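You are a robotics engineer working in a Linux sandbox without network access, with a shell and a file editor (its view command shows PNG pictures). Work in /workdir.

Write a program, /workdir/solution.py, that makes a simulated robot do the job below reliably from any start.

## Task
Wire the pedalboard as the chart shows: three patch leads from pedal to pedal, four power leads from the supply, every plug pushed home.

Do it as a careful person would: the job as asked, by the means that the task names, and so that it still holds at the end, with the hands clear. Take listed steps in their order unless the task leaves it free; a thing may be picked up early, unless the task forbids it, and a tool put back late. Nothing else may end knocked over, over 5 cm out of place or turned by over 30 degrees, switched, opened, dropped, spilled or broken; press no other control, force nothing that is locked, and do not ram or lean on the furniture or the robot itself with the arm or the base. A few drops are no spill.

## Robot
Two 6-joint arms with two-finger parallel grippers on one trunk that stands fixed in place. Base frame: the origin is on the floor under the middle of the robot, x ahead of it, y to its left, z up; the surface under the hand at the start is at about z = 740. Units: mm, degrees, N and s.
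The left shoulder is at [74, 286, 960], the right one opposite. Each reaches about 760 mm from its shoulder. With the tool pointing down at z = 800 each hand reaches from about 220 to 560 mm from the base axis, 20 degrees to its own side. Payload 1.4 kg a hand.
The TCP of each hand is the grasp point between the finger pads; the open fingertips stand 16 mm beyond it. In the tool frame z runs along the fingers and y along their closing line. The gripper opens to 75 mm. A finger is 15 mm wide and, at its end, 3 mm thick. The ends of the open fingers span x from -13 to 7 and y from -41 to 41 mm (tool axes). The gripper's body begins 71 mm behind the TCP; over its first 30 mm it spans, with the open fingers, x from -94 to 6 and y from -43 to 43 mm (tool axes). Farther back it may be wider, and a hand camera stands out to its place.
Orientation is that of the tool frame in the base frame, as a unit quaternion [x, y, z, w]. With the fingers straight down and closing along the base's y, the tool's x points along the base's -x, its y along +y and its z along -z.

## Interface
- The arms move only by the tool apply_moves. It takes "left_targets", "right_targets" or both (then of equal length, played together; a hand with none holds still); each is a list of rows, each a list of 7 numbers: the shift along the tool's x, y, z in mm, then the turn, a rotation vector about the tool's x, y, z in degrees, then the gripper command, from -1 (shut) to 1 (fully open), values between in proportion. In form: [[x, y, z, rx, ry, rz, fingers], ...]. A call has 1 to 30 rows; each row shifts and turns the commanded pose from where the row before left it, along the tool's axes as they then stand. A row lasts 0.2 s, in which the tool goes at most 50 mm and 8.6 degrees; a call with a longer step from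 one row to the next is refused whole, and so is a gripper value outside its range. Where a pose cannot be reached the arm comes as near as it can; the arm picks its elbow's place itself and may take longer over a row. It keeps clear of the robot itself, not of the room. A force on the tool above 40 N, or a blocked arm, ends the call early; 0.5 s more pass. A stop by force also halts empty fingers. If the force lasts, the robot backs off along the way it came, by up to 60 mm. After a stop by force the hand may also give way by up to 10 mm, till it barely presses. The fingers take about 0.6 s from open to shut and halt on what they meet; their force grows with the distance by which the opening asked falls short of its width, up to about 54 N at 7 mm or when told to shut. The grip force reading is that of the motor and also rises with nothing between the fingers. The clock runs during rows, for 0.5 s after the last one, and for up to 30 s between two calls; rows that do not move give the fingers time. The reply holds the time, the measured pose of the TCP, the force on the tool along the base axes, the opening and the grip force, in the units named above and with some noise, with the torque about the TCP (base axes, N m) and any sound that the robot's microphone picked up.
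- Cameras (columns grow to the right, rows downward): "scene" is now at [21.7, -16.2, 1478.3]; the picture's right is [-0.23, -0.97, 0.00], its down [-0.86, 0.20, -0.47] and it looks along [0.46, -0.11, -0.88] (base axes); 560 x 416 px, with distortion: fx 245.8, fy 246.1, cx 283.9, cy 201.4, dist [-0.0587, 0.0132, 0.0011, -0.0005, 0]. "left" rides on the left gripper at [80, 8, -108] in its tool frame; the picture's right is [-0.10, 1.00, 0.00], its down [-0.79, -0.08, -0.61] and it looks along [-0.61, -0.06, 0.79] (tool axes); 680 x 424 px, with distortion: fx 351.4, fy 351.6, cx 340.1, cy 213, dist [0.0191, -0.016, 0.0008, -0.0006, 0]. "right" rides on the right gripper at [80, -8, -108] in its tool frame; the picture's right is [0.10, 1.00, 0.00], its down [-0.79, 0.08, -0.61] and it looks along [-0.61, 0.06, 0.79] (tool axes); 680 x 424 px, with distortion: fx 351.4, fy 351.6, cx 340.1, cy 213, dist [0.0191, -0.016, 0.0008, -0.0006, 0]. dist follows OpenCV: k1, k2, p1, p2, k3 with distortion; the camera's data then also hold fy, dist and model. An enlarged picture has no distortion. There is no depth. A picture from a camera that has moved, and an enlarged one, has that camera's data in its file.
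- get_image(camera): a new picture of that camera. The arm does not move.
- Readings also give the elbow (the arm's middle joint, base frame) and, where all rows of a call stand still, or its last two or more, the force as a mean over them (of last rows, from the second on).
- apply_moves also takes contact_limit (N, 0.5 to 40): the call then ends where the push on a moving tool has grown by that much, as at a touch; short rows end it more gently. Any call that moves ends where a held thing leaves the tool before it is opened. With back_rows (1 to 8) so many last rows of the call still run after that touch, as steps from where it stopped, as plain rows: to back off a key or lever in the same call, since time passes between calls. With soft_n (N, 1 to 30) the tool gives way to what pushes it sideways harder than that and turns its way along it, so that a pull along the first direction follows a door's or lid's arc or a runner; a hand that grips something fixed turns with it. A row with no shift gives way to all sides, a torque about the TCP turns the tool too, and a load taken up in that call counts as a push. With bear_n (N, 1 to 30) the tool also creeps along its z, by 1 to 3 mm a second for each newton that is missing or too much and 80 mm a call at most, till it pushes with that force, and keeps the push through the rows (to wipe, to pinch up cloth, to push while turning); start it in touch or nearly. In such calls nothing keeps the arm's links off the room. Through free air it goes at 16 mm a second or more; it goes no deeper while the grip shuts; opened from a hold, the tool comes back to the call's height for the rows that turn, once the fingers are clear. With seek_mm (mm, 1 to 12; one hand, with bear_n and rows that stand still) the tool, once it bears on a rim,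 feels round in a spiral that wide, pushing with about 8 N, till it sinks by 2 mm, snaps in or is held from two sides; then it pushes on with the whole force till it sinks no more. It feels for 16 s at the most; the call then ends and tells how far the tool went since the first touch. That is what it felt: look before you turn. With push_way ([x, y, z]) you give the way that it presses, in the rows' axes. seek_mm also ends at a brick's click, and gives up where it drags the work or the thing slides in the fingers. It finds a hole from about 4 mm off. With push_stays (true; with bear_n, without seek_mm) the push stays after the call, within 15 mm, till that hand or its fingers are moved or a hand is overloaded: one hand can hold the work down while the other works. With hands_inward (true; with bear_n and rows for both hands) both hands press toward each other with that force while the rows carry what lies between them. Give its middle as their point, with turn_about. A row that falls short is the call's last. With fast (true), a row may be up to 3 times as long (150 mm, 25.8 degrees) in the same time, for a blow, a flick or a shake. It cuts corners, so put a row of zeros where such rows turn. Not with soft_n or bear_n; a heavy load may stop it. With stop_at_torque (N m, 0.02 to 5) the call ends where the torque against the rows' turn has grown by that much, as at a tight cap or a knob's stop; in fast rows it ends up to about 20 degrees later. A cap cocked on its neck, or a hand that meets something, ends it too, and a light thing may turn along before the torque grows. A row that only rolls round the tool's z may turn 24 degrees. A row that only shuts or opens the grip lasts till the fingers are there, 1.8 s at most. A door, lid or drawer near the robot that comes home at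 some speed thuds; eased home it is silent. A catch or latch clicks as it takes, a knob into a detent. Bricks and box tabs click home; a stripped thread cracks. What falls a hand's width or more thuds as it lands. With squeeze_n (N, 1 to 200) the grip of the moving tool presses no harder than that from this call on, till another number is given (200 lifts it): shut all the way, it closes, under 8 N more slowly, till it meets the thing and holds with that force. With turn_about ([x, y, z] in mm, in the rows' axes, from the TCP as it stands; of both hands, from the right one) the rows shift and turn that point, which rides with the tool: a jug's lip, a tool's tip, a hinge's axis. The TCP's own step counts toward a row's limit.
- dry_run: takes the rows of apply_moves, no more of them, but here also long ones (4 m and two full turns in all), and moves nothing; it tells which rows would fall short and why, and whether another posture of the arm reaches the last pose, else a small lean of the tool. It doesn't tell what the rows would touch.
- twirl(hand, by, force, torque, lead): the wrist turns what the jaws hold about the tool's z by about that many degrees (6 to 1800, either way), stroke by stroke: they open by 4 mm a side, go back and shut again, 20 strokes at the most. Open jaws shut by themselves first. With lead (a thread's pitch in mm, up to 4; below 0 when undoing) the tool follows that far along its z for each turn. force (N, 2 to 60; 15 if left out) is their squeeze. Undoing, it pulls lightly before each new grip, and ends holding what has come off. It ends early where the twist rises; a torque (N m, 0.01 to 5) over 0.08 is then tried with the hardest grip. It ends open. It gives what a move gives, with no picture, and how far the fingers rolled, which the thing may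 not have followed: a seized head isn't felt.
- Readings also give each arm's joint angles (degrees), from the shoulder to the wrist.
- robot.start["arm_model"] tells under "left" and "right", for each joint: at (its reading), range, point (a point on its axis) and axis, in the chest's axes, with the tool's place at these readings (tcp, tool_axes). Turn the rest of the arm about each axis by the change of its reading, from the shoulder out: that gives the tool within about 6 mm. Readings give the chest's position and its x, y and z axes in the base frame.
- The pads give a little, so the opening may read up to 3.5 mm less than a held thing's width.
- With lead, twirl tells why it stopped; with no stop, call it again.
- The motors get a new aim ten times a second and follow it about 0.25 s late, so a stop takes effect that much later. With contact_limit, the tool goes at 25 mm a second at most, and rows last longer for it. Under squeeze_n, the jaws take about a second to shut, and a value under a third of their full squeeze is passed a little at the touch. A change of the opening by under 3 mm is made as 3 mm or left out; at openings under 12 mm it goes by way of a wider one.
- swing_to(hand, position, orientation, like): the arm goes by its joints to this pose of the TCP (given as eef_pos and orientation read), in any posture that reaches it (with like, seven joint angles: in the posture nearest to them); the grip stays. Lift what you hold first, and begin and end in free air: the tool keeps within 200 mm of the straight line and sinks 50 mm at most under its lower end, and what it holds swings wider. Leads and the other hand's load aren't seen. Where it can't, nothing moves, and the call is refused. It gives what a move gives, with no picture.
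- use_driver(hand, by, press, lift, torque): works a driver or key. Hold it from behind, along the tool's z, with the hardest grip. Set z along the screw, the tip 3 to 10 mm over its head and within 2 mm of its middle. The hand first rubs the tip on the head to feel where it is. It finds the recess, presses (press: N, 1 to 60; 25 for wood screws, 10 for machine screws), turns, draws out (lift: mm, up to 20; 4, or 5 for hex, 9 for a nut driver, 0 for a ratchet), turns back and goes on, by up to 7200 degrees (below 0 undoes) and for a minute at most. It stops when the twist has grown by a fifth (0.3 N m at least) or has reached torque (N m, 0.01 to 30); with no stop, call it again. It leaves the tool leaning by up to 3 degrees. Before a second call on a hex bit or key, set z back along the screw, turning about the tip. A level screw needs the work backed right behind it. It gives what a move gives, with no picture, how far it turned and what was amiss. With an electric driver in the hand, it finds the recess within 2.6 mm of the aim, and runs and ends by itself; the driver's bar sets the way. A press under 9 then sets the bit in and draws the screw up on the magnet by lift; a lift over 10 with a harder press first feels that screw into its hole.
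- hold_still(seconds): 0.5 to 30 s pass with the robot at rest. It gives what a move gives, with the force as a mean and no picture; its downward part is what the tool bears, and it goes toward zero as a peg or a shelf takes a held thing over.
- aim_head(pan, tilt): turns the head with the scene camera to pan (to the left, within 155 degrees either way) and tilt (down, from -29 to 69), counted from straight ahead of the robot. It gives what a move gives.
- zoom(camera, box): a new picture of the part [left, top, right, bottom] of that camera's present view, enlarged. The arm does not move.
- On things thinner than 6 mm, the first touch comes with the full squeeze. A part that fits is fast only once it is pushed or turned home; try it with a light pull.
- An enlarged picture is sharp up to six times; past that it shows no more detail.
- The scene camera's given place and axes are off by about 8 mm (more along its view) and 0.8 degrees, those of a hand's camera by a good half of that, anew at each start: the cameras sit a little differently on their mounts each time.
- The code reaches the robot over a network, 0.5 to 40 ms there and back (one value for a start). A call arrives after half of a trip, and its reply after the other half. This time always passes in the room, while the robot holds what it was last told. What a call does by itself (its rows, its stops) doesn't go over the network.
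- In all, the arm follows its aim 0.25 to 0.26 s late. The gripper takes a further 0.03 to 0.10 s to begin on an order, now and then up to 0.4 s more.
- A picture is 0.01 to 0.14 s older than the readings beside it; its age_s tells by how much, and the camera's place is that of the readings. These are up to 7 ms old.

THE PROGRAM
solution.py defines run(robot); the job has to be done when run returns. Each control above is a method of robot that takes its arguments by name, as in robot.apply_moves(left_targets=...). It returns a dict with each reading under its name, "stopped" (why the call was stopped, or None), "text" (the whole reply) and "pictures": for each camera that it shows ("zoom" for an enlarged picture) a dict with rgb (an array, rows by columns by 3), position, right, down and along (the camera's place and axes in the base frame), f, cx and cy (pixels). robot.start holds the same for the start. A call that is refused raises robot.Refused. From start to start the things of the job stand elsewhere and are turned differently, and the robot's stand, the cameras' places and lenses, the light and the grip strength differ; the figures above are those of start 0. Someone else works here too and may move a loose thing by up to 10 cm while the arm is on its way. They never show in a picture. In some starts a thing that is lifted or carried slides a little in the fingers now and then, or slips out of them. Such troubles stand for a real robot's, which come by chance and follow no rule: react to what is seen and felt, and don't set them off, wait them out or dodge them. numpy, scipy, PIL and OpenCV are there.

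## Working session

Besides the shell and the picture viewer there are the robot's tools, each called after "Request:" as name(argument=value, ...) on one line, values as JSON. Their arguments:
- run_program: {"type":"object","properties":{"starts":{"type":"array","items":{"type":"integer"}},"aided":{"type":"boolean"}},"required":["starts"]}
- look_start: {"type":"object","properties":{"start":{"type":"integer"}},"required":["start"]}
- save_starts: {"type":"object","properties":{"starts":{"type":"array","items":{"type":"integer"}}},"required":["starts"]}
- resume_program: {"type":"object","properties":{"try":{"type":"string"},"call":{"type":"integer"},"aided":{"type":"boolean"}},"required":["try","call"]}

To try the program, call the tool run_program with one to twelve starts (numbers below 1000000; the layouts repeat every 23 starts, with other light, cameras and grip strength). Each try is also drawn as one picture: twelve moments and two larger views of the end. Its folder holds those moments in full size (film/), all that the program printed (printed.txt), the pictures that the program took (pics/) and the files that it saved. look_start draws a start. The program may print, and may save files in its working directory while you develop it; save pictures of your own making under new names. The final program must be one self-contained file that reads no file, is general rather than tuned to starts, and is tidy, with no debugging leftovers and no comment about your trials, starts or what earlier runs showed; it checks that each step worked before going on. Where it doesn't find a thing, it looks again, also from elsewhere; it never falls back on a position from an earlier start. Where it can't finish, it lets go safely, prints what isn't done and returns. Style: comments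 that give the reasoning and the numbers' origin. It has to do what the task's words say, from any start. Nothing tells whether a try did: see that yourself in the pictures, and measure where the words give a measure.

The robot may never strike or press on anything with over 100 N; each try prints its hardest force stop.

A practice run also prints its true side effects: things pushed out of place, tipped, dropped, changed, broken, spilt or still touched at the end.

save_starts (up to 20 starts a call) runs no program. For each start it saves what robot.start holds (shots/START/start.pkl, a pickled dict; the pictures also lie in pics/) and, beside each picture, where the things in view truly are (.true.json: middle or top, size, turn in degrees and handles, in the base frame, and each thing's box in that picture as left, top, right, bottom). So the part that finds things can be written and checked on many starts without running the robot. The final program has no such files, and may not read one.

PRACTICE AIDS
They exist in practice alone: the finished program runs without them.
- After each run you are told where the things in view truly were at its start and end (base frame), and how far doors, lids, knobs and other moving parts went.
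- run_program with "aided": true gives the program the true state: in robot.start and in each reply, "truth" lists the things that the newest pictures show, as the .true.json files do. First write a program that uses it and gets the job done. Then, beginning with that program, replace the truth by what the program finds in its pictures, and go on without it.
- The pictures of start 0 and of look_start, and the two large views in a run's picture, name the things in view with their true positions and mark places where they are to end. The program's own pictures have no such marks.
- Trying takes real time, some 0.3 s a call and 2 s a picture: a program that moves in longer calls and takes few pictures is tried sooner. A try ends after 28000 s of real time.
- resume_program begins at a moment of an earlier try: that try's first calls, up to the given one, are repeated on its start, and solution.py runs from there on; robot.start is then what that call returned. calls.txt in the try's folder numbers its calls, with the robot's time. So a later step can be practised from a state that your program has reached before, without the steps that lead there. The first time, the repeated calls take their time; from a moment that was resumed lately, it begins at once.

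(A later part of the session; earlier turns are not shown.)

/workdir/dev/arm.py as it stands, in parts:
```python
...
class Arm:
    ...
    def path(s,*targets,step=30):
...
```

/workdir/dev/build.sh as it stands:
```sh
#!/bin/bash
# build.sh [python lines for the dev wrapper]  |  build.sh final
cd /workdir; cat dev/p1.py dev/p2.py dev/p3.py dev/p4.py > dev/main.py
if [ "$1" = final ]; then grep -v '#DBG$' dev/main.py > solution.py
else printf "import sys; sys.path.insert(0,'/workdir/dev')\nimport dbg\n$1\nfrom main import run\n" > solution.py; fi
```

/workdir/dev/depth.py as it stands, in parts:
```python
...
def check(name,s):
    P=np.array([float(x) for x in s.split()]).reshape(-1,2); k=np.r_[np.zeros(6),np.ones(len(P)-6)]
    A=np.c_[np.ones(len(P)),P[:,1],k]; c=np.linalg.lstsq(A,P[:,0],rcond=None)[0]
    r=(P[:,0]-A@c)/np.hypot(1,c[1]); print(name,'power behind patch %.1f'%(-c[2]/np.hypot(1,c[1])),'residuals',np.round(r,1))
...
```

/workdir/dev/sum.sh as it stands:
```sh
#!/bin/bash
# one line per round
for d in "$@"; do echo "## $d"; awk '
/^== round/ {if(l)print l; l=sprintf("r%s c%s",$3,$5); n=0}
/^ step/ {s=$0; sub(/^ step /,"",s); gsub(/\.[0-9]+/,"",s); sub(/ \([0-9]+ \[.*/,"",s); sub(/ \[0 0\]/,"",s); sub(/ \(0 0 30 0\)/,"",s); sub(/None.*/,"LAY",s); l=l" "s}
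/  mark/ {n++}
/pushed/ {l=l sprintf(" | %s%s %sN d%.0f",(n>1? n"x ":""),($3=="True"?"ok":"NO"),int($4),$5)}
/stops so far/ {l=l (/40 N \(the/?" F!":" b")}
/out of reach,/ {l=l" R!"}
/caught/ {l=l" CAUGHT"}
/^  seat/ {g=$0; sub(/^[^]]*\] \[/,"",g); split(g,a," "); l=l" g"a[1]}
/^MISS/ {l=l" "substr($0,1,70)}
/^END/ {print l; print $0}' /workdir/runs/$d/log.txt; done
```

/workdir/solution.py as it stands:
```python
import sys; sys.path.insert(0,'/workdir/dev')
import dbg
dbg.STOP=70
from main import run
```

```bash
cd /workdir/dev; cat depth.py; ./sum.sh 067_start419 067_start426 067_start428 067_start424 | cut -c1-190
```

```text
import numpy as np
def check(name,s):
    P=np.array([float(x) for x in s.split()]).reshape(-1,2); k=np.r_[np.zeros(6),np.ones(len(P)-6)]
    A=np.c_[np.ones(len(P)),P[:,1],k]; c=np.linalg.lstsq(A,P[:,0],rcond=None)[0]
    r=(P[:,0]-A@c)/np.hypot(1,c[1]); print(name,'power behind patch %.1f'%(-c[2]/np.hypot(1,c[1])),'residuals',np.round(r,1))
if __name__=='__main__':
  for n,s in {115:'498 97 501 52 517 -283 518 -327 504 -9 514 -221 498 -70 490 127 494 21 501 -100',
116:'458 216 462 171 498 -207 494 -163 467 110 488 -101 448 245 466 48 484 -133 472 -11',
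118:'503 255 499 211 466 -123 462 -167 493 149 472 -61 480 90 498 286 462 -91 474 30',
119:'493 202 495 158 510 -177 512 -221 497 96 507 -115 484 233 491 35 496 -25 502 -147',
120:'523 249 521 205 503 -130 501 -174 518 143 507 -68 518 280 507 83 498 -99 504 23',
121:'465 206 470 162 504 -172 509 -216 476 100 498 -110 455 236 475 39 494 -142 481 -21',
122:'482 -56 479 -100 507 323 504 279 500 217 486 6 502 354 489 157 477 -25 485 97',
125:'493 172 489 128 459 -207 455 -251 483 66 465 -145 488 203 469 6 455 -175 465 -54',
126:'501 129 508 85 560 -247 567 -291 518 24 551 -186 489 158 520 -38 548 -217 529 -97',
128:'472 -51 472 -96 474 329 474 284 474 222 472 10 466 161 467 359 466 101 465 -21',
135:'507 231 507 186 503 -149 502 -194 506 124 503 -87 500 261 497 64 496 -119 497 3',
137:'505 267 500 223 464 -111 459 -155 493 161 471 -49 480 101 501 298 460 -80 473 42'}.items(): check(n,s)
## 067_start419
r1 c27 11 blue [-249 99] 90 left (-16 0 20 0) PHASE OUT | ok 10N d33 g-0.7
r2 c76 g0.4
r3 c82 3 blue [-239 -105] -113 left (0 0 30 2) DELAY IN  | ok 10N d33 g0.1
r4 c125 8 orange [-200 -308] -90 right (0 0 20 0) REVERB IN | ok 10N d33 g-0.1
r5 c170 1 orange [-184 -160] 151 right (0 0 20 0) DELAY OUT  | ok 10N d33 g0.1
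r6 c214 10 orange [-216 267] 94 left DRIVE OUT | ok 13N d32 g0.1
r7 c260 14 orange [-184 164] -150 left (180 0 30 0) LAY
r8 c279 2 orange [-145 112] -123 left (0 0 20 2) PHASE IN  | ok 10N d31 g-0.0
r9 c324 5 white [-147 -152] 114 right DELAY 9V | ok 18N d8 g0.0
r10 c376 0 white [-181 -63] 111 right supply 3  F! | NO 28N d-4 F! | 2x NO 28N d9 g-3.0
r11 c456 g-3.8 | ok 15N d11 g0.1
r12 c480 6 white [-97 298] 95 left PHASE 9V | ok 13N d8 g-0.2
r13 c530 0 white [-190 59] -113 left supply 2  | ok 13N d12 g-0.1
r14 c573 7 black [-93 -335] -90 right REVERB 9V | ok 10N d12 g-0.1
r15 c630 1 black [-180 -124] 69 right supply 4  | ok 13N d11 g0.2
r16 c672 8 black [-167 172] 104 left (-16 0 30 0) DRIVE 9V | ok 10N d12 g0.1
r17 c726 3 black [-187 88] -75 left supply 1  | ok 13N d11 g0.3
r18 c768 g0.1 g0.3 g0.2 g0.0 g0.0 g-0.1 g0.4 g0.0 g0.0 g0.3 g0.1 g0.2 g0.0 g0.4
r19 c802
END calls 802 t 1223.20 real 2207.18 cpu 106.83
## 067_start426
r1 c27 13 blue [-198 -108] -85 left (0 -15 30 0) DELAY IN | NO 12N d28 g-7.3
r2 c78 g-7.5 | ok 15N d31 g0.3
r3 c102 0 blue [-198 133] 92 left PHASE OUT  F! MISS stopped in row 2 (left hand): the force on the tool passed its li
r4 c118 3 blue [-198 132] 93 left PHASE OUT  | ok 13N d32 g0.3
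r5 c167 12 orange [-150 58] -80 left [-5 8] REVERB IN | NO 10N d22 g-10.9
r6 c209 g-11.1 | ok 18N d30 g0.3
r7 c235 2 orange [-186 -167] 156 right (0 -15 30 0) DELAY OUT  | ok 10N d33 g0.2
r8 c284 17 orange [-139 -109] 81 left (-16 0 20 2) PHASE IN | ok 15N d33 g0.0
r9 c333 8 orange [-186 125] -152 left (180 0 -20 0) LAY
r10 c357 0 orange [-154 265] 124 left DRIVE OUT  | ok 13N d34 g0.0
r11 c404 6 black [-124 258] 95 left supply 1 | ok 13N d13 g0.1
r12 c454 0 black [-149 200] 54 left DRIVE 9V  MISS out of the left arm's reach
r13 c465 3 black [-149 200] 54 left DRIVE 9V  R! MISS the left arm fell short
r14 c476 10 black [-147 203] 52 left TUG 45 (0 0 0 0) LAY
r15 c496 0 black [-155 264] 92 left DRIVE 9V  | ok 10N d12 g0.2
r16 c538 6 black [-52 0] 91 right REVERB 9V | ok 18N d13 g0.0
r17 c592 1 black [-161 -72] 68 right (8 0 30 0) supply 4  | ok 13N d14 g0.3
r18 c634 7 white [-78 291] 88 left PHASE 9V | ok 13N d10 g-0.3
r19 c684 0 white [-173 43] -103 left supply 2  | ok 13N d10 g-0.0
r20 c731 19 white [-81 -318] -86 right (16 0 30 0) DELAY 9V | ok 18N d9 g-0.3
r21 c786 3 white [-131 -22] 78 right [-17 10] supply 3  | ok 13N d11 g-0.2
r22 c827 g-0.2 g0.1 g0.1 g0.1 g0.4 g0.0 g0.4 g0.1 g0.1 g-0.1 g0.3 g0.0 g-0.0 g0.0
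r23 c861
END calls 861 t 1281.40 real 2249.65 cpu 128.01
## 067_start428
r1 c27 9 blue [-255 173] 96 left PHASE OUT | ok 10N d32 g0.4
r2 c75 2 blue [-209 -112] -93 left DELAY IN  | NO 12N d22 g-10.0
r3 c118 g-9.8 | ok 15N d31 g0.2
r4 c144 9 orange [-200 115] -90 left PHASE IN | ok 10N d31 g-0.0
r5 c191 6 orange [-185 219] 157 left (180 0 30 0) LAY
r6 c210 2 orange [-153 266] 126 left (0 0 20 2) DRIVE OUT  | ok 13N d34 g-0.1
r7 c258 8 orange [-148 -212] -86 right (16 0 20 0) REVERB IN | ok 13N d32 g-0.2
r8 c304 0 orange [-182 -159] 151 right (0 0 20 0) DELAY OUT  | ok 15N d33 g0.1
r9 c353 4 black [-58 18] 89 left DRIVE 9V | ok 10N d12 g0.0
r10 c406 0 black [-157 85] -63 left supply 1  | ok 10N d11 g0.2
r11 c446 8 white [-80 330] 86 left PHASE 9V | ok 10N d9 g-0.3
r12 c499 3 white [-168 22] -114 left [-0 -30] supply 2  b b b F! | NO 28N d8 g-3.0
r13 c559 g-3.0 | ok 15N d11 g0.3
r14 c583 13 white [-118 -71] 93 right [-0 -10] DELAY 9V | ok 10N d9 g0.0
r15 c630 19 white [-175 -59] 107 right LAY
r16 c650 22 white [-160 -12] 108 right [10 0] LAY
r17 c670 7 white [-79 21] 93 left (-8 0 30 0) [-10 0] supply 3  | ok 10N d11 g-0.7
r18 c713 g0.2
r19 c719 15 black [-128 330] 90 left supply 4 | ok 13N d13 g0.1
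r20 c777 2 black [-127 -227] -62 right [20 0] REVERB 9V  | ok 10N d11 g0.1
r21 c817 g0.2 g0.1 g-0.1 g0.4 g0.2 g0.1 g-0.0 g0.1 g0.1 g0.2 g0.3 g0.1 g-0.0 g0.3
r22 c851
END calls 851 t 1258.20 real 2147.90 cpu 131.74
## 067_start424
r1 c33 11 orange [-187 298] 92 left DRIVE OUT | ok 18N d34 g0.2
r2 c80 3 orange [-179 155] -146 left (8 0 20 2) PHASE IN  | ok 10N d32 g0.1
r3 c126 14 blue [-221 179] 95 right PHASE OUT | ok 12N d36 g0.6
r4 c169 7 blue [-191 -136] -85 right (27 0 30 2) DELAY IN  | ok 15N d33 g-1.3
r5 c218 g-1.0 | NO 15N d31 g0.2
r6 c241 16 orange [-40 -216] -102 right (180 0 30 0) LAY
r7 c262 17 orange [-121 -171] 120 right LAY
r8 c283 19 orange [-172 -171] 121 right LAY
r9 c302 21 orange [-97 -114] 122 left (180 0 30 0) LAY
r10 c321 23 orange [-149 -56] 129 right LAY
r11 c340 25 orange [-196 -58] 131 right LAY
r12 c363 27 orange [-196 2] 130 right LAY
r13 c383 29 orange [-200 89] 136 right LAY
r14 c402 31 orange [-198 148] 140 right REVERB IN | ok 10N d33 g0.1
r15 c452 3 orange [-139 -133] 135 right (0 0 20 2) DELAY OUT  | ok 13N d36 g0.0
r16 c505 4 black [-53 -5] 94 right REVERB 9V | ok 15N d14 g0.1
r17 c562 0 black [-165 -84] 66 right supply 4  | ok 15N d13 g0.2
r18 c604 5 white [-139 -107] 106 right [-5 8] DELAY 9V | ok 15N d9 g0.0
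r19 c655 0 white [-179 -51] 113 right supply 3  | NO 23N d11 g-3.0
r20 c702 g-4.1 | ok 15N d11 g0.0
r21 c726 6 white [-105 270] 80 left PHASE 9V | ok 10N d11 g0.2
r22 c768 3 white [-160 111] -48 left [10 0] supply 2  | ok 10N d9 g0.1
r23 c812 7 black [-153 284] 84 left DRIVE 9V | ok 10N d12 g0.0
r24 c865 3 black [-184 94] -80 left supply 1  | ok 10N d12 g-0.2
r25 c906 g0.4 g0.4 g0.2 g0.2 g0.2 g0.1 g-0.0 g0.0 g0.2 g0.1 g0.1 g-0.1 g0.2 g0.1
r26 c940
END calls 940 t 1536.70 real 2709.49 cpu 320.61
```

```bash
cd /workdir/dev; python - <<'E'
from depth import check
for n,s in {419:'523 250 521 205 503 -130 501 -174 518 144 507 -68 517 281 507 83 498 -99 504 23',
416:'399 154 398 109 394 -226 394 -271 398 47 395 -164 392 184 390 -13 388 -195 389 -74',
424:'493 172 489 128 456 -251 460 -207 484 66 465 -145 488 203 470 6 455 -175 466 -54',
425:'502 129 509 85 560 -247 567 -290 518 24 551 -186 490 158 520 -38 548 -217 530 -97',
426:'413 -23 410 -67 432 312 434 357 428 250 416 39 418 190 429 388 414 130 407 8',
427:'472 -51 472 -96 474 328 474 284 474 222 472 10 466 161 467 359 466 101 465 -20',
428:'549 318 546 274 520 -61 517 -105 541 212 525 1 522 62 507 -135 515 -29 524 92',
429:'502 224 507 179 544 -154 549 -198 513 118 537 -93 513 57 491 253 520 -3 533 -124'}.items(): check(n,s)
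E
./build.sh final && python lint.py; cp ../solution.py final_068.py; for p in 1 2 3 4; do cp p$p.py p$p.068; done; md5sum ../solution.py; grep -c dbg ../solution.py; diff final_064.py final_068.py
```

```text
419 power behind patch 7.4 residuals [-0.1  0.2 -0.5 -0.2  0.3  0.3 -0.3 -0.1  0.3  0. ]
416 power behind patch 7.0 residuals [ 0.2 -0.3 -0.4  0.2  0.4 -0.1 -0.2  0.1  0.2 -0.2]
424 power behind patch 7.7 residuals [ 0.  -0.1 -0.   0.1  0.3 -0.3  0.1 -0.7  0.1  0.5]
425 power behind patch 7.4 residuals [ 0.   0.2 -0.2  0.1 -0.3  0.2 -0.  -0.4 -0.1  0.5]
426 power behind patch 7.1 residuals [ 0.4 -0.1  0.3 -0.3 -0.2 -0.1  0.4  0.1 -0.2 -0.2]
427 power behind patch 7.2 residuals [-0.1  0.2 -0.2  0.1  0.4 -0.4 -0.1 -0.2  0.3 -0.1]
428 power behind patch 7.7 residuals [-0.1  0.2 -0.2  0.1 -0.   0.   0.1  0.1  0.  -0.2]
429 power behind patch 7.3 residuals [ 0.3  0.2  0.1  0.1 -0.6 -0.1  0.  -0.1  0.3 -0.2]
unused def run
undefined []
1888 lines; longest 136 ; over 140: 0
3dbd361ed2cbb6c0f75b4113089b58c7  ../solution.py
0
570,571c570
<         self.errors, self.doubt = np.zeros(20), np.diag(self.SPREAD ** 2)
<         self.errors[18:] = .3, .9
---
>         self.forget()
576a576,579
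>     def forget(self):
>         """Back to the robot's own figures; of the errors only the wrist's usual flexes are known."""
>         self.errors, self.doubt = np.r_[np.zeros(18), .3, .9], np.diag(self.SPREAD ** 2)
> 
695,696c698,700
<         # At first the errors of head and arm add up, to some 40 mm. The wider the search, the more marks agree by chance.
<         reaches, enough = ((64, 24, 10, 3), 15) if spread > 18 else ((32, 10, 3), 10) if turn > 1 else ((8, 3), 5)
---
>         # At first the errors of head and arm add up, to some 40 mm. The search has to reach well past the
>         # doubt, or it settles on other letters; but the wider it is, the more marks agree by chance.
>         reaches, enough = ((64, 24, 10, 3), 15) if spread > 18 else ((32, 10, 3), 10) if spread > 3 or turn > 1 else ((8, 3), 5)
1416,1418c1420,1425
<     def calibrate(self, arm):
<         """Looks at the board with the wrist turned different ways, which tells the errors apart."""
<         pictures, good = [], 0
---
>     def calibrate(self, arm, higher):
>         """Looks at the board with the wrist turned different ways, which tells the errors apart. One
>         false look would send the fingers into the table; then they don't show where the model has
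>         them, and later looks miss the marks."""
>         arm.forget()
>         pictures, good, proven = [], 0, False
1422c1429
<             pose = np.array([x, y * arm.side, z], float), posture(heading * arm.side, tilt)
---
>             pose = np.array([x, y * arm.side, z + higher], float), posture(heading * arm.side, tilt)
1428c1435
<             if good >= 4 and len(pictures) >= 5 and arm.learn_fingertips(pictures):
---
>             if proven := good >= 4 and len(pictures) >= 5 and arm.learn_fingertips(pictures):
1431,1432c1438,1439
<         if good < 2:
<             raise Miss(f'the {arm.name} hand camera did not see the board')
---
>         if not proven and good < max(len(pictures) - 1, 4):
>             raise Miss(f'the {arm.name} hand camera\'s pictures do not agree')
1830c1837
<         for _ in range(3):
---
>         for higher in (0, 15, 30):      # other places give other pictures
1836c1843
<                     self.calibrate(arm)
---
>                     self.calibrate(arm, higher)
```

Request:
run_program(starts=[430,431,432,433,434,435,436,437,438,439,440,441])

```text
start 430: the program ran to its end; ended at 1206 s after 804 calls; force stops 0; side effects: none; picture: runs/068_start430/film.png
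truly, at the start (base frame, mm): orange patch lead middle [241.0, 179.0, 743.0]; orange patch plug middle [234.0, 282.0, 746.0], turned -155.0 degrees; orange patch plug middle [248.0, 76.0, 746.0], turned -156.0 degrees; orange patch lead middle [265.0, -208.0, 743.0]; orange patch plug middle [264.0, -105.0, 746.0], turned -158.0 degrees; orange patch plug middle [267.0, -311.0, 746.0], turned -158.0 degrees; blue patch lead middle [217.0, -63.0, 743.0]; blue patch plug middle [208.0, 117.0, 746.0], turned -159.0 degrees; blue patch plug middle [226.0, -242.0, 746.0], turned -158.0 degrees; black power lead middle [302.0, 143.0, 742.0]; black power plug middle [275.0, 293.0, 745.0], turned -160.0 degrees; black power plug middle [328.0, -6.0, 745.0], turned -159.0 degrees; white power lead middle [329.0, -243.0, 742.0]; white power plug middle [323.0, -134.0, 745.0], turned -164.0 degrees; white power plug middle [335.0, -351.0, 745.0], turned -165.0 degrees; white power lead middle [360.0, 185.0, 742.0]
truly, at the end (base frame, mm): orange patch lead middle [350.0, 171.0, 775.0]; orange patch plug middle [412.0, 194.0, 781.0], turned 75.0 degrees; orange patch plug middle [416.0, 149.0, 781.0], turned -87.0 degrees; orange patch lead middle [385.0, -204.0, 774.0]; orange patch plug middle [447.0, -185.0, 781.0], turned -83.0 degrees; orange patch plug middle [451.0, -229.0, 781.0], turned 130.0 degrees; blue patch lead middle [347.0, -16.0, 766.0]; blue patch plug middle [422.0, 88.0, 781.0], turned 0.0 degrees; blue patch plug middle [442.0, -123.0, 781.0], turned -169.0 degrees; black power lead middle [347.0, 127.0, 771.0]; black power plug middle [420.0, 26.0, 780.0], turned 47.0 degrees; black power plug middle [402.0, 223.0, 781.0], turned 122.0 degrees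; white power lead middle [378.0, -93.0, 776.0]; white power plug middle [426.0, -33.0, 781.0], turned -84.0 degrees; white power plug middle [437.0, -155.0, 781.0], turned -105.0 degrees; white power lead middle [365.0, 60.0, 778.0]
All seven leads are in.

start 431: the program ran to its end; ended at 1257 s after 818 calls; force stops 0; side effects: none; picture: runs/068_start431/film.png
truly, at the start (base frame, mm): orange patch lead middle [329.0, 265.0, 743.0]; orange patch plug middle [311.0, 367.0, 746.0], turned -149.0 degrees; orange patch plug middle [346.0, 164.0, 746.0], turned -150.0 degrees; orange patch lead middle [332.0, -108.0, 743.0]; orange patch plug middle [353.0, -7.0, 746.0], turned -170.0 degrees; orange patch plug middle [311.0, -209.0, 746.0], turned -171.0 degrees; blue patch lead middle [304.0, 61.0, 743.0]; blue patch plug middle [304.0, 241.0, 746.0], turned -162.0 degrees; blue patch plug middle [304.0, -119.0, 746.0], turned -161.0 degrees; black power lead middle [476.0, 149.0, 742.0]; black power plug middle [483.0, 301.0, 745.0], turned -173.0 degrees; black power plug middle [469.0, -3.0, 745.0], turned -172.0 degrees; white power lead middle [395.0, -25.0, 742.0]; white power plug middle [364.0, 80.0, 745.0], turned -150.0 degrees; white power plug middle [426.0, -129.0, 745.0], turned -152.0 degrees; white power lead middle [415.0, 281.0, 742.0]
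truly, at the end (base frame, mm): orange patch lead middle [481.0, 231.0, 775.0]; orange patch plug middle [546.0, 244.0, 781.0], turned 68.0 degrees; orange patch plug middle [544.0, 200.0, 781.0], turned -95.0 degrees; orange patch lead middle [466.0, -146.0, 772.0]; orange patch plug middle [530.0, -135.0, 781.0], turned 72.0 degrees; orange patch plug middle [528.0, -180.0, 781.0], turned 97.0 degrees; blue patch lead middle [454.0, 47.0, 767.0]; blue patch plug middle [541.0, 138.0, 781.0], turned -85.0 degrees; blue patch plug middle [532.0, -73.0, 781.0], turned -93.0 degrees; black power lead middle [472.0, 188.0, 771.0]; black power plug middle [531.0, 78.0, 781.0], turned 83.0 degrees; black power plug middle [540.0, 275.0, 781.0], turned 124.0 degrees; white power lead middle [473.0, -35.0, 777.0]; white power plug middle [524.0, -104.0, 781.0], turned 8.0 degrees; white power plug middle [529.0, 18.0, 781.0], turned 88.0 degrees; white power lead middle [481.0, 118.0, 776.0]
All seven leads are in.

start 432: the program ran to its end; ended at 1181 s after 784 calls; force stops 0; side effects: none; picture: runs/068_start432/film.png
truly, at the start (base frame, mm): orange patch lead middle [291.0, 219.0, 743.0]; orange patch plug middle [301.0, 321.0, 746.0], turned -165.0 degrees; orange patch plug middle [280.0, 116.0, 746.0], turned -165.0 degrees; orange patch lead middle [325.0, -130.0, 743.0]; orange patch plug middle [328.0, -27.0, 746.0], turned -161.0 degrees; orange patch plug middle [322.0, -233.0, 746.0], turned -161.0 degrees; blue patch lead middle [234.0, 126.0, 743.0]; blue patch plug middle [231.0, 306.0, 746.0], turned -161.0 degrees; blue patch plug middle [238.0, -54.0, 746.0], turned -160.0 degrees; black power lead middle [405.0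, 115.0, 742.0]; black power plug middle [372.0, 262.0, 745.0], turned -156.0 degrees; black power plug middle [448.0, -32.0, 745.0], turned -155.0 degrees; white power lead middle [310.0, -55.0, 742.0]; white power plug middle [342.0, 49.0, 745.0], turned 176.0 degrees; white power plug middle [278.0, -159.0, 745.0], turned 175.0 degrees; white power lead middle [442.0, 209.0, 742.0]
truly, at the end (base frame, mm): orange patch lead middle [439.0, 183.0, 775.0]; orange patch plug middle [502.0, 202.0, 781.0], turned 82.0 degrees; orange patch plug middle [504.0, 158.0, 781.0], turned -89.0 degrees; orange patch lead middle [456.0, -195.0, 773.0]; orange patch plug middle [519.0, -178.0, 781.0], turned 77.0 degrees; orange patch plug middle [521.0, -222.0, 781.0], turned 108.0 degrees; blue patch lead middle [432.0, -1.0, 765.0]; blue patch plug middle [516.0, -116.0, 781.0], turned 91.0 degrees; blue patch plug middle [507.0, 96.0, 781.0], turned 111.0 degrees; black power lead middle [433.0, 139.0, 772.0]; black power plug middle [502.0, 35.0, 781.0], turned 92.0 degrees; black power plug middle [494.0, 232.0, 781.0], turned -138.0 degrees; white power lead middle [455.0, -82.0, 774.0]; white power plug middle [510.0, -147.0, 781.0], turned 8.0 degrees; white power plug middle [505.0, -25.0, 781.0], turned 93.0 degrees; white power lead middle [449.0, 68.0, 780.0]
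All seven leads are in.

start 433: the program ran to its end; ended at 1157 s after 779 calls; force stops 0; side effects: none; picture: runs/068_start433/film.png
truly, at the start (base frame, mm): orange patch lead middle [315.0, 174.0, 743.0]; orange patch plug middle [314.0, 277.0, 746.0], turned -158.0 degrees; orange patch plug middle [317.0, 71.0, 746.0], turned -158.0 degrees; orange patch lead middle [294.0, -169.0, 743.0]; orange patch plug middle [314.0, -68.0, 746.0], turned -170.0 degrees; orange patch plug middle [275.0, -270.0, 746.0], turned -170.0 degrees; blue patch lead middle [248.0, 14.0, 743.0]; blue patch plug middle [250.0, 194.0, 746.0], turned -163.0 degrees; blue patch plug middle [245.0, -165.0, 746.0], turned -162.0 degrees; black power lead middle [358.0, 193.0, 742.0]; black power plug middle [344.0, 345.0, 745.0], turned -165.0 degrees; black power plug middle [372.0, 42.0, 745.0], turned -165.0 degrees; white power lead middle [367.0, -122.0, 742.0]; white power plug middle [370.0, -13.0, 745.0], turned -169.0 degrees; white power plug middle [363.0, -231.0, 745.0], turned -170.0 degrees; white power lead middle [404.0, 218.0, 742.0]
truly, at the end (base frame, mm): orange patch lead middle [414.0, 241.0, 775.0]; orange patch plug middle [480.0, 253.0, 781.0], turned 69.0 degrees; orange patch plug middle [477.0, 209.0, 781.0], turned -93.0 degrees; orange patch lead middle [391.0, -136.0, 775.0]; orange patch plug middle [455.0, -126.0, 781.0], turned -94.0 degrees; orange patch plug middle [453.0, -170.0, 781.0], turned 101.0 degrees; blue patch lead middle [383.0, 57.0, 766.0]; blue patch plug middle [473.0, 147.0, 781.0], turned -76.0 degrees; blue patch plug middle [459.0, -64.0, 781.0], turned 173.0 degrees; black power lead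 middle [403.0, 197.0, 772.0]; black power plug middle [462.0, 87.0, 781.0], turned 80.0 degrees; black power plug middle [474.0, 284.0, 781.0], turned 88.0 degrees; white power lead middle [401.0, -25.0, 774.0]; white power plug middle [458.0, 27.0, 781.0], turned -90.0 degrees; white power plug middle [450.0, -94.0, 781.0], turned 122.0 degrees; white power lead middle [412.0, 128.0, 778.0]
right arm: it found no way there; nothing moved
Once more, for the right arm fell short
All seven leads are in.

start 434: the program ran to its end; ended at 1174 s after 793 calls; force stops 0; side effects: none; picture: runs/068_start434/film.png
truly, at the start (base frame, mm): orange patch lead middle [299.0, 186.0, 743.0]; orange patch plug middle [312.0, 288.0, 746.0], turned -166.0 degrees; orange patch plug middle [287.0, 84.0, 746.0], turned -166.0 degrees; orange patch lead middle [298.0, -113.0, 743.0]; orange patch plug middle [298.0, -10.0, 746.0], turned -159.0 degrees; orange patch plug middle [298.0, -216.0, 746.0], turned -159.0 degrees; blue patch lead middle [270.0, 72.0, 743.0]; blue patch plug middle [276.0, 252.0, 746.0], turned -164.0 degrees; blue patch plug middle [265.0, -108.0, 746.0], turned -163.0 degrees; black power lead middle [358.0, 169.0, 742.0]; black power plug middle [362.0, 321.0, 745.0], turned -172.0 degrees; black power plug middle [353.0, 17.0, 745.0], turned -171.0 degrees; white power lead middle [348.0, -159.0, 742.0]; white power plug middle [365.0, -51.0, 745.0], turned -176.0 degrees; white power plug middle [330.0, -266.0, 745.0], turned -177.0 degrees; white power lead middle [430.0, 212.0, 742.0]
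truly, at the end (base frame, mm): orange patch lead middle [442.0, 215.0, 776.0]; orange patch plug middle [507.0, 231.0, 781.0], turned 77.0 degrees; orange patch plug middle [506.0, 186.0, 781.0], turned -95.0 degrees; orange patch lead middle [438.0, -164.0, 774.0]; orange patch plug middle [503.0, -149.0, 781.0], turned 82.0 degrees; orange patch plug middle [502.0, -193.0, 781.0], turned 99.0 degrees; blue patch lead middle [420.0, 30.0, 767.0]; blue patch plug middle [505.0, 125.0, 781.0], turned -60.0 degrees; blue patch plug middle [504.0, -87.0, 781.0], turned -134.0 degrees; black power lead middle [434.0, 172.0, 773.0]; black power plug middle [498.0, 64.0, 781.0], turned 85.0 degrees; black power plug middle [500.0, 262.0, 781.0], turned 139.0 degrees; white power lead middle [444.0, -50.0, 774.0]; white power plug middle [496.0, -118.0, 781.0], turned 130.0 degrees; white power plug middle [497.0, 4.0, 781.0], turned 90.0 degrees; white power lead middle [445.0, 102.0, 778.0]
Once more, for stopped in row 2 (left hand): the held thing left the tool; the commanded pose is now the measured one
All seven leads are in.

start 435: the program ran to its end; ended at 1169 s after 771 calls; force stops 0; side effects: none; picture: runs/068_start435/film.png
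truly, at the start (base frame, mm): orange patch lead middle [418.0, 115.0, 743.0]; orange patch plug middle [416.0, 218.0, 746.0], turned -158.0 degrees; orange patch plug middle [420.0, 12.0, 746.0], turned -158.0 degrees; orange patch lead middle [410.0, -218.0, 743.0]; orange patch plug middle [427.0, -116.0, 746.0], turned -169.0 degrees; orange patch plug middle [393.0, -319.0, 746.0], turned -169.0 degrees; blue patch lead middle [354.0, 91.0, 743.0]; blue patch plug middle [372.0, 270.0, 746.0], turned -168.0 degrees; blue patch plug middle [336.0, -88.0, 746.0], turned -167.0 degrees; black power lead middle [460.0, 135.0, 742.0]; black power plug middle [450.0, 287.0, 745.0], turned -166.0 degrees; black power plug middle [471.0, -17.0, 745.0], turned -166.0 degrees; white power lead middle [455.0, -233.0, 742.0]; white power plug middle [464.0, -125.0, 745.0], turned -172.0 degrees; white power plug middle [445.0, -342.0, 745.0], turned -173.0 degrees; white power lead middle [500.0, 160.0, 742.0]
truly, at the end (base frame, mm): orange patch lead middle [483.0, 188.0, 774.0]; orange patch plug middle [547.0, 204.0, 781.0], turned 63.0 degrees; orange patch plug middle [547.0, 159.0, 781.0], turned -91.0 degrees; orange patch lead middle [478.0, -194.0, 775.0]; orange patch plug middle [543.0, -176.0, 781.0], turned 73.0 degrees; orange patch plug middle [542.0, -221.0, 781.0], turned -98.0 degrees; blue patch lead middle [460.0, -1.0, 766.0]; blue patch plug middle [546.0, 97.0, 781.0], turned 76.0 degrees; blue patch plug middle [544.0, -114.0, 781.0], turned 180.0 degrees; black power lead middle [473.0, 144.0, 774.0]; black power plug middle [538.0, 37.0, 781.0], turned 80.0 degrees; black power plug middle [540.0, 235.0, 781.0], turned 86.0 degrees;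 white power lead middle [484.0, -78.0, 775.0]; white power plug middle [537.0, -24.0, 781.0], turned -89.0 degrees; white power plug middle [536.0, -145.0, 781.0], turned -126.0 degrees; white power lead middle [486.0, 76.0, 777.0]
All seven leads are in.

start 436: the program ran to its end; ended at 1188 s after 782 calls; force stops 0; side effects: none; picture: runs/068_start436/film.png
truly, at the start (base frame, mm): orange patch lead middle [304.0, 227.0, 743.0]; orange patch plug middle [309.0, 330.0, 746.0], turned -162.0 degrees; orange patch plug middle [300.0, 124.0, 746.0], turned -162.0 degrees; orange patch lead middle [310.0, -64.0, 743.0]; orange patch plug middle [312.0, 39.0, 746.0], turned -160.0 degrees; orange patch plug middle [308.0, -167.0, 746.0], turned -160.0 degrees; blue patch lead middle [248.0, 115.0, 743.0]; blue patch plug middle [245.0, 295.0, 746.0], turned -161.0 degrees; blue patch plug middle [250.0, -65.0, 746.0], turned -160.0 degrees; black power lead middle [385.0, 94.0, 745.0]; black power plug middle [383.0, 245.0, 745.0], turned -169.0 degrees; black power plug middle [412.0, -58.0, 745.0], turned -173.0 degrees; white power lead middle [330.0, -151.0, 742.0]; white power plug middle [338.0, -42.0, 745.0], turned -171.0 degrees; white power plug middle [322.0, -259.0, 745.0], turned -173.0 degrees; white power lead middle [398.0, 213.0, 742.0]
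truly, at the end (base frame, mm): orange patch lead middle [439.0, 256.0, 775.0]; orange patch plug middle [505.0, 267.0, 781.0], turned 68.0 degrees; orange patch plug middle [500.0, 223.0, 781.0], turned -99.0 degrees; orange patch lead middle [399.0, -119.0, 774.0]; orange patch plug middle [464.0, -111.0, 781.0], turned 53.0 degrees; orange patch plug middle [460.0, -155.0, 781.0], turned 95.0 degrees; blue patch lead middle [400.0, 75.0, 768.0]; blue patch plug middle [493.0, 161.0, 781.0], turned -76.0 degrees; blue patch plug middle [471.0, -50.0, 781.0], turned -137.0 degrees; black power lead middle [424.0, 212.0, 776.0]; black power plug middle [480.0, 101.0, 781.0], turned 66.0 degrees; black power plug middle [501.0, 298.0, 781.0], turned 86.0 degrees; white power lead middle [416.0, -7.0, 775.0]; white power plug middle [460.0, -80.0, 781.0], turned -12.0 degrees; white power plug middle [473.0, 42.0, 781.0], turned 85.0 degrees; white power lead middle [439.0, 131.0, 791.0]
All seven leads are in.

start 437: the program ran to its end; ended at 1147 s after 800 calls; force stops 0; side effects: none; picture: runs/068_start437/film.png
truly, at the start (base frame, mm): orange patch lead middle [298.0, 83.0, 743.0]; orange patch plug middle [319.0, 184.0, 746.0], turned -54.0 degrees; orange patch plug middle [281.0, -19.0, 747.0], turned 136.0 degrees; orange patch lead middle [313.0, -253.0, 743.0]; orange patch plug middle [321.0, -151.0, 746.0], turned -164.0 degrees; orange patch plug middle [305.0, -356.0, 746.0], turned -164.0 degrees; blue patch lead middle [276.0, 11.0, 743.0]; blue patch plug middle [274.0, 193.0, 746.0], turned 168.0 degrees; blue patch plug middle [278.0, -166.0, 746.0], turned -165.0 degrees; black power lead middle [357.0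, 87.0, 742.0]; black power plug middle [372.0, 238.0, 745.0], turned -176.0 degrees; black power plug middle [340.0, -64.0, 745.0], turned -176.0 degrees; white power lead middle [441.0, -301.0, 742.0]; white power plug middle [442.0, -192.0, 745.0], turned -168.0 degrees; white power plug middle [440.0, -410.0, 745.0], turned -169.0 degrees; white power lead middle [459.0, 19.0, 742.0]
truly, at the end (base frame, mm): orange patch lead middle [434.0, 77.0, 775.0]; orange patch plug middle [497.0, 96.0, 781.0], turned 80.0 degrees; orange patch plug middle [500.0, 52.0, 781.0], turned -91.0 degrees; orange patch lead middle [454.0, -300.0, 774.0]; orange patch plug middle [517.0, -283.0, 781.0], turned -83.0 degrees; orange patch plug middle [519.0, -327.0, 781.0], turned 134.0 degrees; blue patch lead middle [422.0, -113.0, 765.0]; blue patch plug middle [503.0, -10.0, 781.0], turned -61.0 degrees; blue patch plug middle [514.0, -221.0, 781.0], turned 159.0 degrees; black power lead middle [429.0, 33.0, 771.0]; black power plug middle [499.0, -71.0, 781.0], turned 90.0 degrees; black power plug middle [489.0, 127.0, 781.0], turned -160.0 degrees; white power lead middle [444.0, -36.0, 776.0]; white power plug middle [494.0, 21.0, 781.0], turned -127.0 degrees; white power plug middle [500.0, -101.0, 781.0], turned 157.0 degrees; white power lead middle [451.0, -189.0, 775.0]
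All seven leads are in.

start 438: the program ran to its end; ended at 1094 s after 735 calls; force stops 0; side effects: none; picture: runs/068_start438/film.png
truly, at the start (base frame, mm): orange patch lead middle [296.0, 222.0, 743.0]; orange patch plug middle [299.0, 325.0, 746.0], turned -161.0 degrees; orange patch plug middle [292.0, 119.0, 746.0], turned -161.0 degrees; orange patch lead middle [312.0, -94.0, 743.0]; orange patch plug middle [326.0, 8.0, 746.0], turned -167.0 degrees; orange patch plug middle [299.0, -197.0, 746.0], turned -167.0 degrees; blue patch lead middle [229.0, -35.0, 743.0]; blue patch plug middle [231.0, 144.0, 746.0], turned -163.0 degrees; blue patch plug middle [227.0, -215.0, 746.0], turned -162.0 degrees; black power lead middle [373.0, 163.0, 742.0]; black power plug middle [381.0, 314.0, 745.0], turned -173.0 degrees; black power plug middle [369.0, 10.0, 745.0], turned -172.0 degrees; white power lead middle [362.0, -176.0, 742.0]; white power plug middle [352.0, -68.0, 745.0], turned -161.0 degrees; white power plug middle [373.0, -285.0, 745.0], turned -163.0 degrees; white power lead middle [409.0, 225.0, 742.0]
truly, at the end (base frame, mm): orange patch lead middle [396.0, 194.0, 775.0]; orange patch plug middle [458.0, 215.0, 781.0], turned 84.0 degrees; orange patch plug middle [462.0, 171.0, 781.0], turned -86.0 degrees; orange patch lead middle [432.0, -183.0, 774.0]; orange patch plug middle [498.0, -207.0, 781.0], turned -69.0 degrees; orange patch plug middle [494.0, -163.0, 781.0], turned 99.0 degrees; blue patch lead middle [393.0, 6.0, 766.0]; blue patch plug middle [468.0, 110.0, 781.0], turned -78.0 degrees; blue patch plug middle [488.0, -101.0, 781.0], turned 132.0 degrees; black power lead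 middle [392.0, 150.0, 773.0]; black power plug middle [448.0, 245.0, 781.0], turned -117.0 degrees; black power plug middle [466.0, 48.0, 782.0], turned -77.0 degrees; white power lead middle [424.0, -72.0, 775.0]; white power plug middle [483.0, -133.0, 781.0], turned 55.0 degrees; white power plug middle [472.0, -11.0, 781.0], turned 96.0 degrees; white power lead middle [412.0, 78.0, 781.0]
All seven leads are in.

start 439: the program ran to its end; ended at 1454 s after 896 calls; force stops 0; side effects: none; picture: runs/068_start439/film.png
truly, at the start (base frame, mm): orange patch lead middle [235.0, 128.0, 743.0]; orange patch plug middle [205.0, 226.0, 746.0], turned -142.0 degrees; orange patch plug middle [266.0, 29.0, 746.0], turned -142.0 degrees; orange patch lead middle [234.0, -231.0, 747.0]; orange patch plug middle [257.0, -131.0, 746.0], turned 168.0 degrees; orange patch plug middle [218.0, -333.0, 747.0], turned -14.0 degrees; blue patch lead middle [237.0, -167.0, 743.0]; blue patch plug middle [217.0, 12.0, 746.0], turned -156.0 degrees; blue patch plug middle [256.0, -346.0, 746.0], turned -158.0 degrees; black power lead middle [347.0, -5.0, 742.0]; black power plug middle [327.0, 146.0, 745.0], turned -163.0 degrees; black power plug middle [366.0, -156.0, 745.0], turned -165.0 degrees; white power lead middle [330.0, -181.0, 742.0]; white power plug middle [328.0, -72.0, 745.0], turned -166.0 degrees; white power plug middle [332.0, -290.0, 745.0], turned -167.0 degrees; white power lead middle [371.0, 137.0, 742.0]
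truly, at the end (base frame, mm): orange patch lead middle [341.0, 140.0, 771.0]; orange patch plug middle [399.0, 154.0, 781.0], turned -89.0 degrees; orange patch plug middle [398.0, 109.0, 781.0], turned 92.0 degrees; orange patch lead middle [331.0, -243.0, 776.0]; orange patch plug middle [394.0, -226.0, 781.0], turned 89.0 degrees; orange patch plug middle [394.0, -271.0, 781.0], turned 90.0 degrees; blue patch lead middle [312.0, -48.0, 767.0]; blue patch plug middle [398.0, 47.0, 781.0], turned -89.0 degrees; blue patch plug middle [395.0, -164.0, 781.0], turned -91.0 degrees; black power lead middle [321.0, -194.0, 780.0]; black power plug middle [386.0, -301.0, 781.0], turned 87.0 degrees; black power plug middle [388.0, -104.0, 781.0], turned 89.0 degrees; white power lead middle [335.0, -129.0, 776.0]; white power plug middle [387.0, -195.0, 781.0], turned 86.0 degrees; white power plug middle [389.0, -73.0, 781.0], turned 90.0 degrees; white power lead middle [340.0, 17.0, 783.0]
Once more, for a finger came down on something
Once more, for out of the right arm's reach
All seven leads are in.

start 440: the program ran to its end; ended at 1201 s after 806 calls; force stops 0; side effects: none; picture: runs/068_start440/film.png
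truly, at the start (base frame, mm): orange patch lead middle [318.0, 218.0, 745.0]; orange patch plug middle [312.0, 321.0, 747.0], turned -89.0 degrees; orange patch plug middle [322.0, 116.0, 747.0], turned -89.0 degrees; orange patch lead middle [297.0, -98.0, 743.0]; orange patch plug middle [295.0, 5.0, 746.0], turned -158.0 degrees; orange patch plug middle [299.0, -201.0, 746.0], turned -158.0 degrees; blue patch lead middle [235.0, 26.0, 743.0]; blue patch plug middle [229.0, 206.0, 746.0], turned -160.0 degrees; blue patch plug middle [241.0, -154.0, 746.0], turned -159.0 degrees; black power lead middle [312.0, 224.0, 742.0]; black power plug middle [274.0, 369.0, 745.0], turned -156.0 degrees; black power plug middle [357.0, 81.0, 745.0], turned -39.0 degrees; white power lead middle [368.0, -111.0, 742.0]; white power plug middle [352.0, -3.0, 745.0], turned -158.0 degrees; white power plug middle [385.0, -219.0, 745.0], turned -160.0 degrees; white power lead middle [363.0, 284.0, 742.0]
truly, at the end (base frame, mm): orange patch lead middle [438.0, 245.0, 775.0]; orange patch plug middle [503.0, 255.0, 781.0], turned 44.0 degrees; orange patch plug middle [499.0, 211.0, 781.0], turned -98.0 degrees; orange patch lead middle [402.0, -130.0, 774.0]; orange patch plug middle [466.0, -123.0, 781.0], turned -93.0 degrees; orange patch plug middle [462.0, -167.0, 781.0], turned 94.0 degrees; blue patch lead middle [400.0, 62.0, 767.0]; blue patch plug middle [493.0, 150.0, 781.0], turned -74.0 degrees; blue patch plug middle [473.0, -61.0, 781.0], turned 141.0 degrees; black power lead middle [425.0, 201.0, 769.0]; black power plug middle [480.0, 90.0, 781.0], turned 73.0 degrees; black power plug middle [499.0, 287.0, 781.0], turned 86.0 degrees; white power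 lead middle [417.0, -18.0, 777.0]; white power plug middle [474.0, 30.0, 781.0], turned 86.0 degrees; white power lead middle [432.0, 133.0, 780.0]; white power plug middle [477.0, 60.0, 781.0], turned 84.0 degrees
All seven leads are in.

start 441: the program ran to its end; ended at 1122 s after 738 calls; force stops 0; side effects: none; picture: runs/068_start441/film.png
truly, at the start (base frame, mm): orange patch lead middle [277.0, 165.0, 743.0]; orange patch plug middle [282.0, 268.0, 746.0], turned -162.0 degrees; orange patch plug middle [272.0, 62.0, 746.0], turned -162.0 degrees; orange patch lead middle [314.0, -151.0, 743.0]; orange patch plug middle [308.0, -48.0, 746.0], turned -156.0 degrees; orange patch plug middle [320.0, -254.0, 746.0], turned -156.0 degrees; blue patch lead middle [253.0, -1.0, 743.0]; blue patch plug middle [238.0, 178.0, 746.0], turned -157.0 degrees; blue patch plug middle [267.0, -180.0, 746.0], turned -157.0 degrees; black power lead middle [354.0, 119.0, 742.0]; black power plug middle [340.0, 270.0, 745.0], turned -165.0 degrees; black power plug middle [368.0, -32.0, 745.0], turned -163.0 degrees; white power lead middle [405.0, -226.0, 743.0]; white power plug middle [448.0, -126.0, 746.0], turned -114.0 degrees; white power plug middle [361.0, -326.0, 745.0], turned 172.0 degrees; white power lead middle [392.0, 129.0, 744.0]
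truly, at the end (base frame, mm): orange patch lead middle [427.0, 184.0, 775.0]; orange patch plug middle [490.0, 203.0, 781.0], turned 78.0 degrees; orange patch plug middle [492.0, 158.0, 781.0], turned -89.0 degrees; orange patch lead middle [443.0, -194.0, 774.0]; orange patch plug middle [506.0, -177.0, 781.0], turned 81.0 degrees; orange patch plug middle [508.0, -221.0, 781.0], turned 107.0 degrees; blue patch lead middle [415.0, -3.0, 766.0]; blue patch plug middle [495.0, 97.0, 781.0], turned -57.0 degrees; blue patch plug middle [504.0, -115.0, 781.0], turned -141.0 degrees; black power lead middle [421.0, 141.0, 772.0]; black power plug middle [482.0, 233.0, 781.0], turned -60.0 degrees; black power plug middle [490.0, 35.0, 781.0], turned -94.0 degrees; white power lead middle [442.0, -82.0, 776.0]; white power plug middle [492.0, -25.0, 781.0], turned -88.0 degrees; white power lead middle [436.0, 70.0, 779.0]; white power plug middle [491.0, 6.0, 781.0], turned 92.0 degrees
All seven leads are in.
```

```bash
cd /workdir/dev; md5sum ../solution.py final_068.py; python - <<'E'
from depth import check
for n,s in {430:'412 194 416 149 447 -185 451 -229 422 88 442 -123 420 26 402 223 426 -33 437 -155',
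431:'546 244 544 200 530 -135 528 -180 541 138 532 -73 531 78 540 275 524 -104 529 18',
432:'502 202 504 158 519 -178 521 -222 516 -116 507 96 502 35 494 232 510 -147 505 -25',
433:'480 253 477 209 455 -126 453 -170 473 147 459 -64 462 87 474 284 458 27 450 -94',
434:'507 231 506 186 503 -149 502 -193 505 125 504 -87 498 64 500 262 496 -118 497 4',
435:'547 204 547 159 543 -176 542 -221 546 97 544 -114 538 37 540 235 537 -24 536 -145',
436:'505 267 500 223 464 -111 460 -155 493 161 471 -50 480 101 501 298 460 -80 473 42',
437:'497 96 500 52 517 -283 519 -327 503 -10 514 -221 499 -71 489 127 494 21 500 -101',
438:'458 215 462 171 498 -207 494 -163 468 110 488 -101 448 245 466 48 483 -133 472 -11',
439:'399 154 398 109 394 -226 394 -271 398 47 395 -164 386 -301 388 -104 387 -195 389 -73',
440:'503 255 499 211 466 -123 462 -167 493 150 473 -61 480 90 499 287 474 30 477 60',
441:'490 203 492 158 506 -177 508 -221 495 97 504 -115 482 233 490 35 492 -25 491 6'}.items(): check(n,s)
E
ls ../runs/068_start434/film; python -c "
import cv2; print(cv2.imread('/workdir/runs/068_start434/film.png').shape)"; ls ../runs/068_start434/pics | sort -n | tail -32 | tr '\n' ' '
```

```text
3dbd361ed2cbb6c0f75b4113089b58c7  ../solution.py
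3dbd361ed2cbb6c0f75b4113089b58c7  final_068.py
430 power behind patch 7.3 residuals [-0.  -0.2 -0.2 -0.3  0.1  0.6 -0.3  0.   0.3 -0. ]
431 power behind patch 7.3 residuals [ 0.2  0.1  0.2  0.1 -0.3 -0.4 -0.5  0.2  0.2  0.1]
432 power behind patch 7.3 residuals [-0.2 -0.1  0.1  0.2 -0.1  0.1 -0.3  0.4 -0.2  0.1]
433 power behind patch 7.4 residuals [ 0.2  0.1 -0.4  0.4  0.  -0.4  0.3 -0.4  0.2 -0.1]
434 power behind patch 7.1 residuals [ 0.3 -0.2  0.2 -0.3 -0.6  0.6  0.1  0.1 -0.  -0.3]
435 power behind patch 7.5 residuals [-0.2  0.3  0.1 -0.4 -0.   0.4  0.1 -0.1 -0.2  0.2]
436 power behind patch 7.3 residuals [ 0.2 -0.1 -0.3  0.5 -0.4  0.2  0.3  0.2 -0.2 -0.3]
437 power behind patch 7.2 residuals [-0.5  0.2  0.1 -0.2  0.1  0.3  0.2  0.3 -0.1 -0.4]
438 power behind patch 7.6 residuals [-0.1 -0.2  0.1  0.2 -0.   0.1  0.4 -0.2 -0.3  0.2]
439 power behind patch 7.5 residuals [ 0.1 -0.4 -0.3  0.3  0.4 -0.   0.1 -0.3 -0.2  0.3]
440 power behind patch 7.2 residuals [-0.2  0.1 -0.4 -0.1  0.   0.6  0.1 -0.1 -0.1  0. ]
441 power behind patch 7.4 residuals [-0.3 -0.2 -0.2  0.   0.3  0.4  0.4  0.1 -0.4 -0.1]
00_0s.png
01_39s.png
02_81s.png
03_127s.png
04_182s.png
05_266s.png
06_415s.png
07_579s.png
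08_762s.png
09_890s.png
10_1043s.png
11_1174s.png
(1000, 1280, 3)
829_left.json 829_left.png 830_zoom.json 830_zoom.png 834_right.json 834_right.png 835_zoom.json 835_zoom.png 836_right.json 836_right.png 837_zoom.json 837_zoom.png 838_right.json 838_right.png 839_zoom.json 839_zoom.png 841_right.json 841_right.png 842_zoom.json 842_zoom.png 843_right.json 843_right.png 844_zoom.json 844_zoom.png 845_right.json 845_right.png 846_zoom.json 846_zoom.png 847_right.json 847_right.png 848_zoom.json 848_zoom.png 
```

View /workdir/runs/068_start434/film.png

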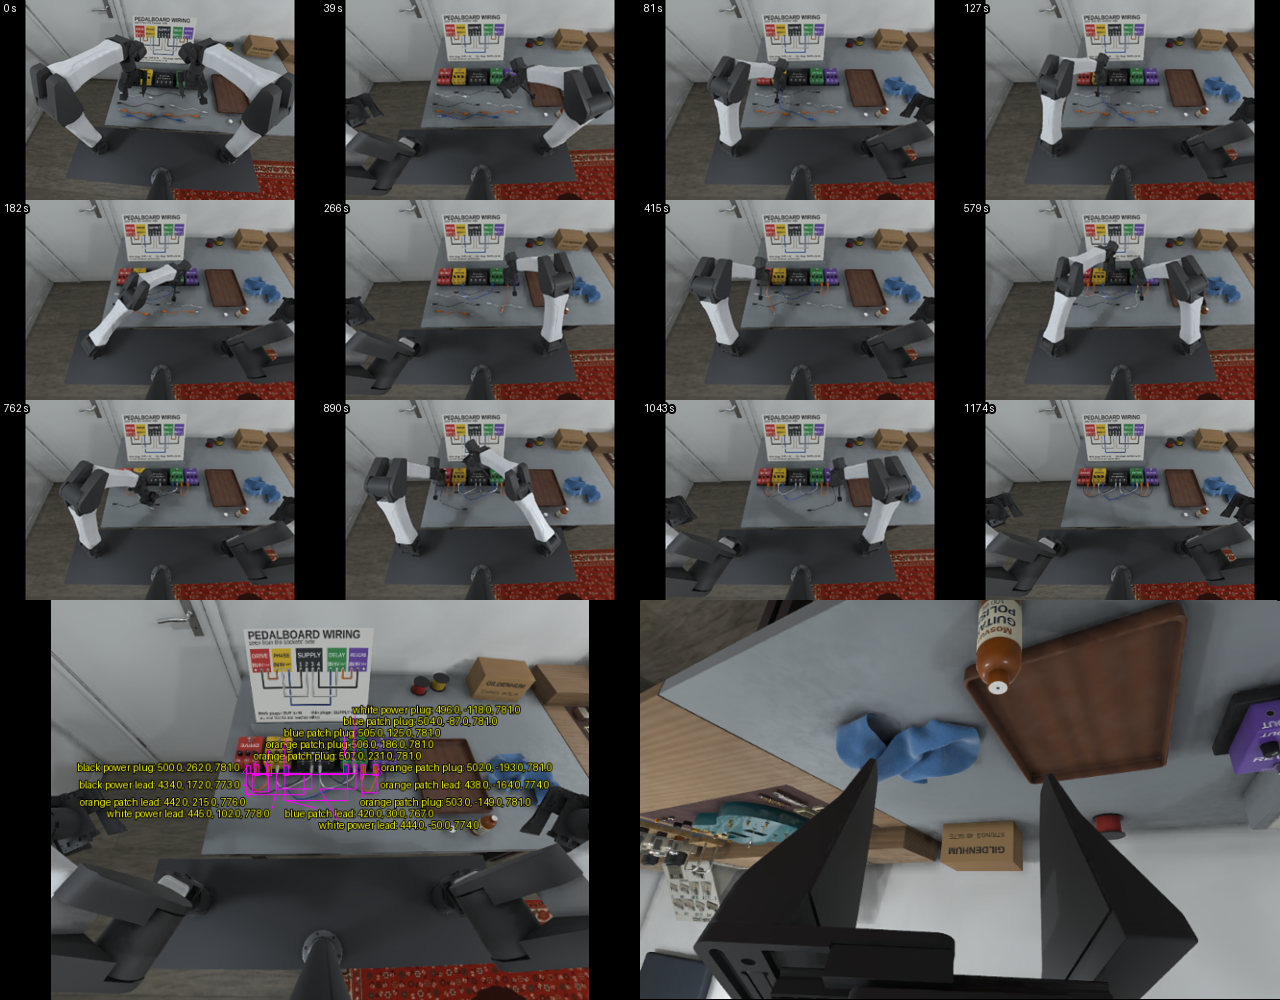

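```bash
cd /workdir/dev; python - <<'E'
import glob,os,cv2,numpy as np
for name,starts in (('m1.png',range(430,436)),('m2.png',range(436,442))):
    rows=[]
    for s in starts:
        Z=sorted(glob.glob(f'/workdir/runs/068_start{s}/pics/*_zoom.png'),key=lambda f:int(os.path.basename(f).split('_')[0]))[-14:]
        ims=[cv2.resize(np.uint8(255*(cv2.imread(f)/255.)**.75),(128,170),interpolation=cv2.INTER_AREA) for f in Z]
        row=np.hstack(ims); cv2.putText(row,str(s),(3,14),0,.5,(0,0,0),3); cv2.putText(row,str(s),(3,14),0,.5,(0,255,255),1); rows.append(row)
    cv2.imwrite(name,np.vstack(rows))
E
```

```text
(no output)
```

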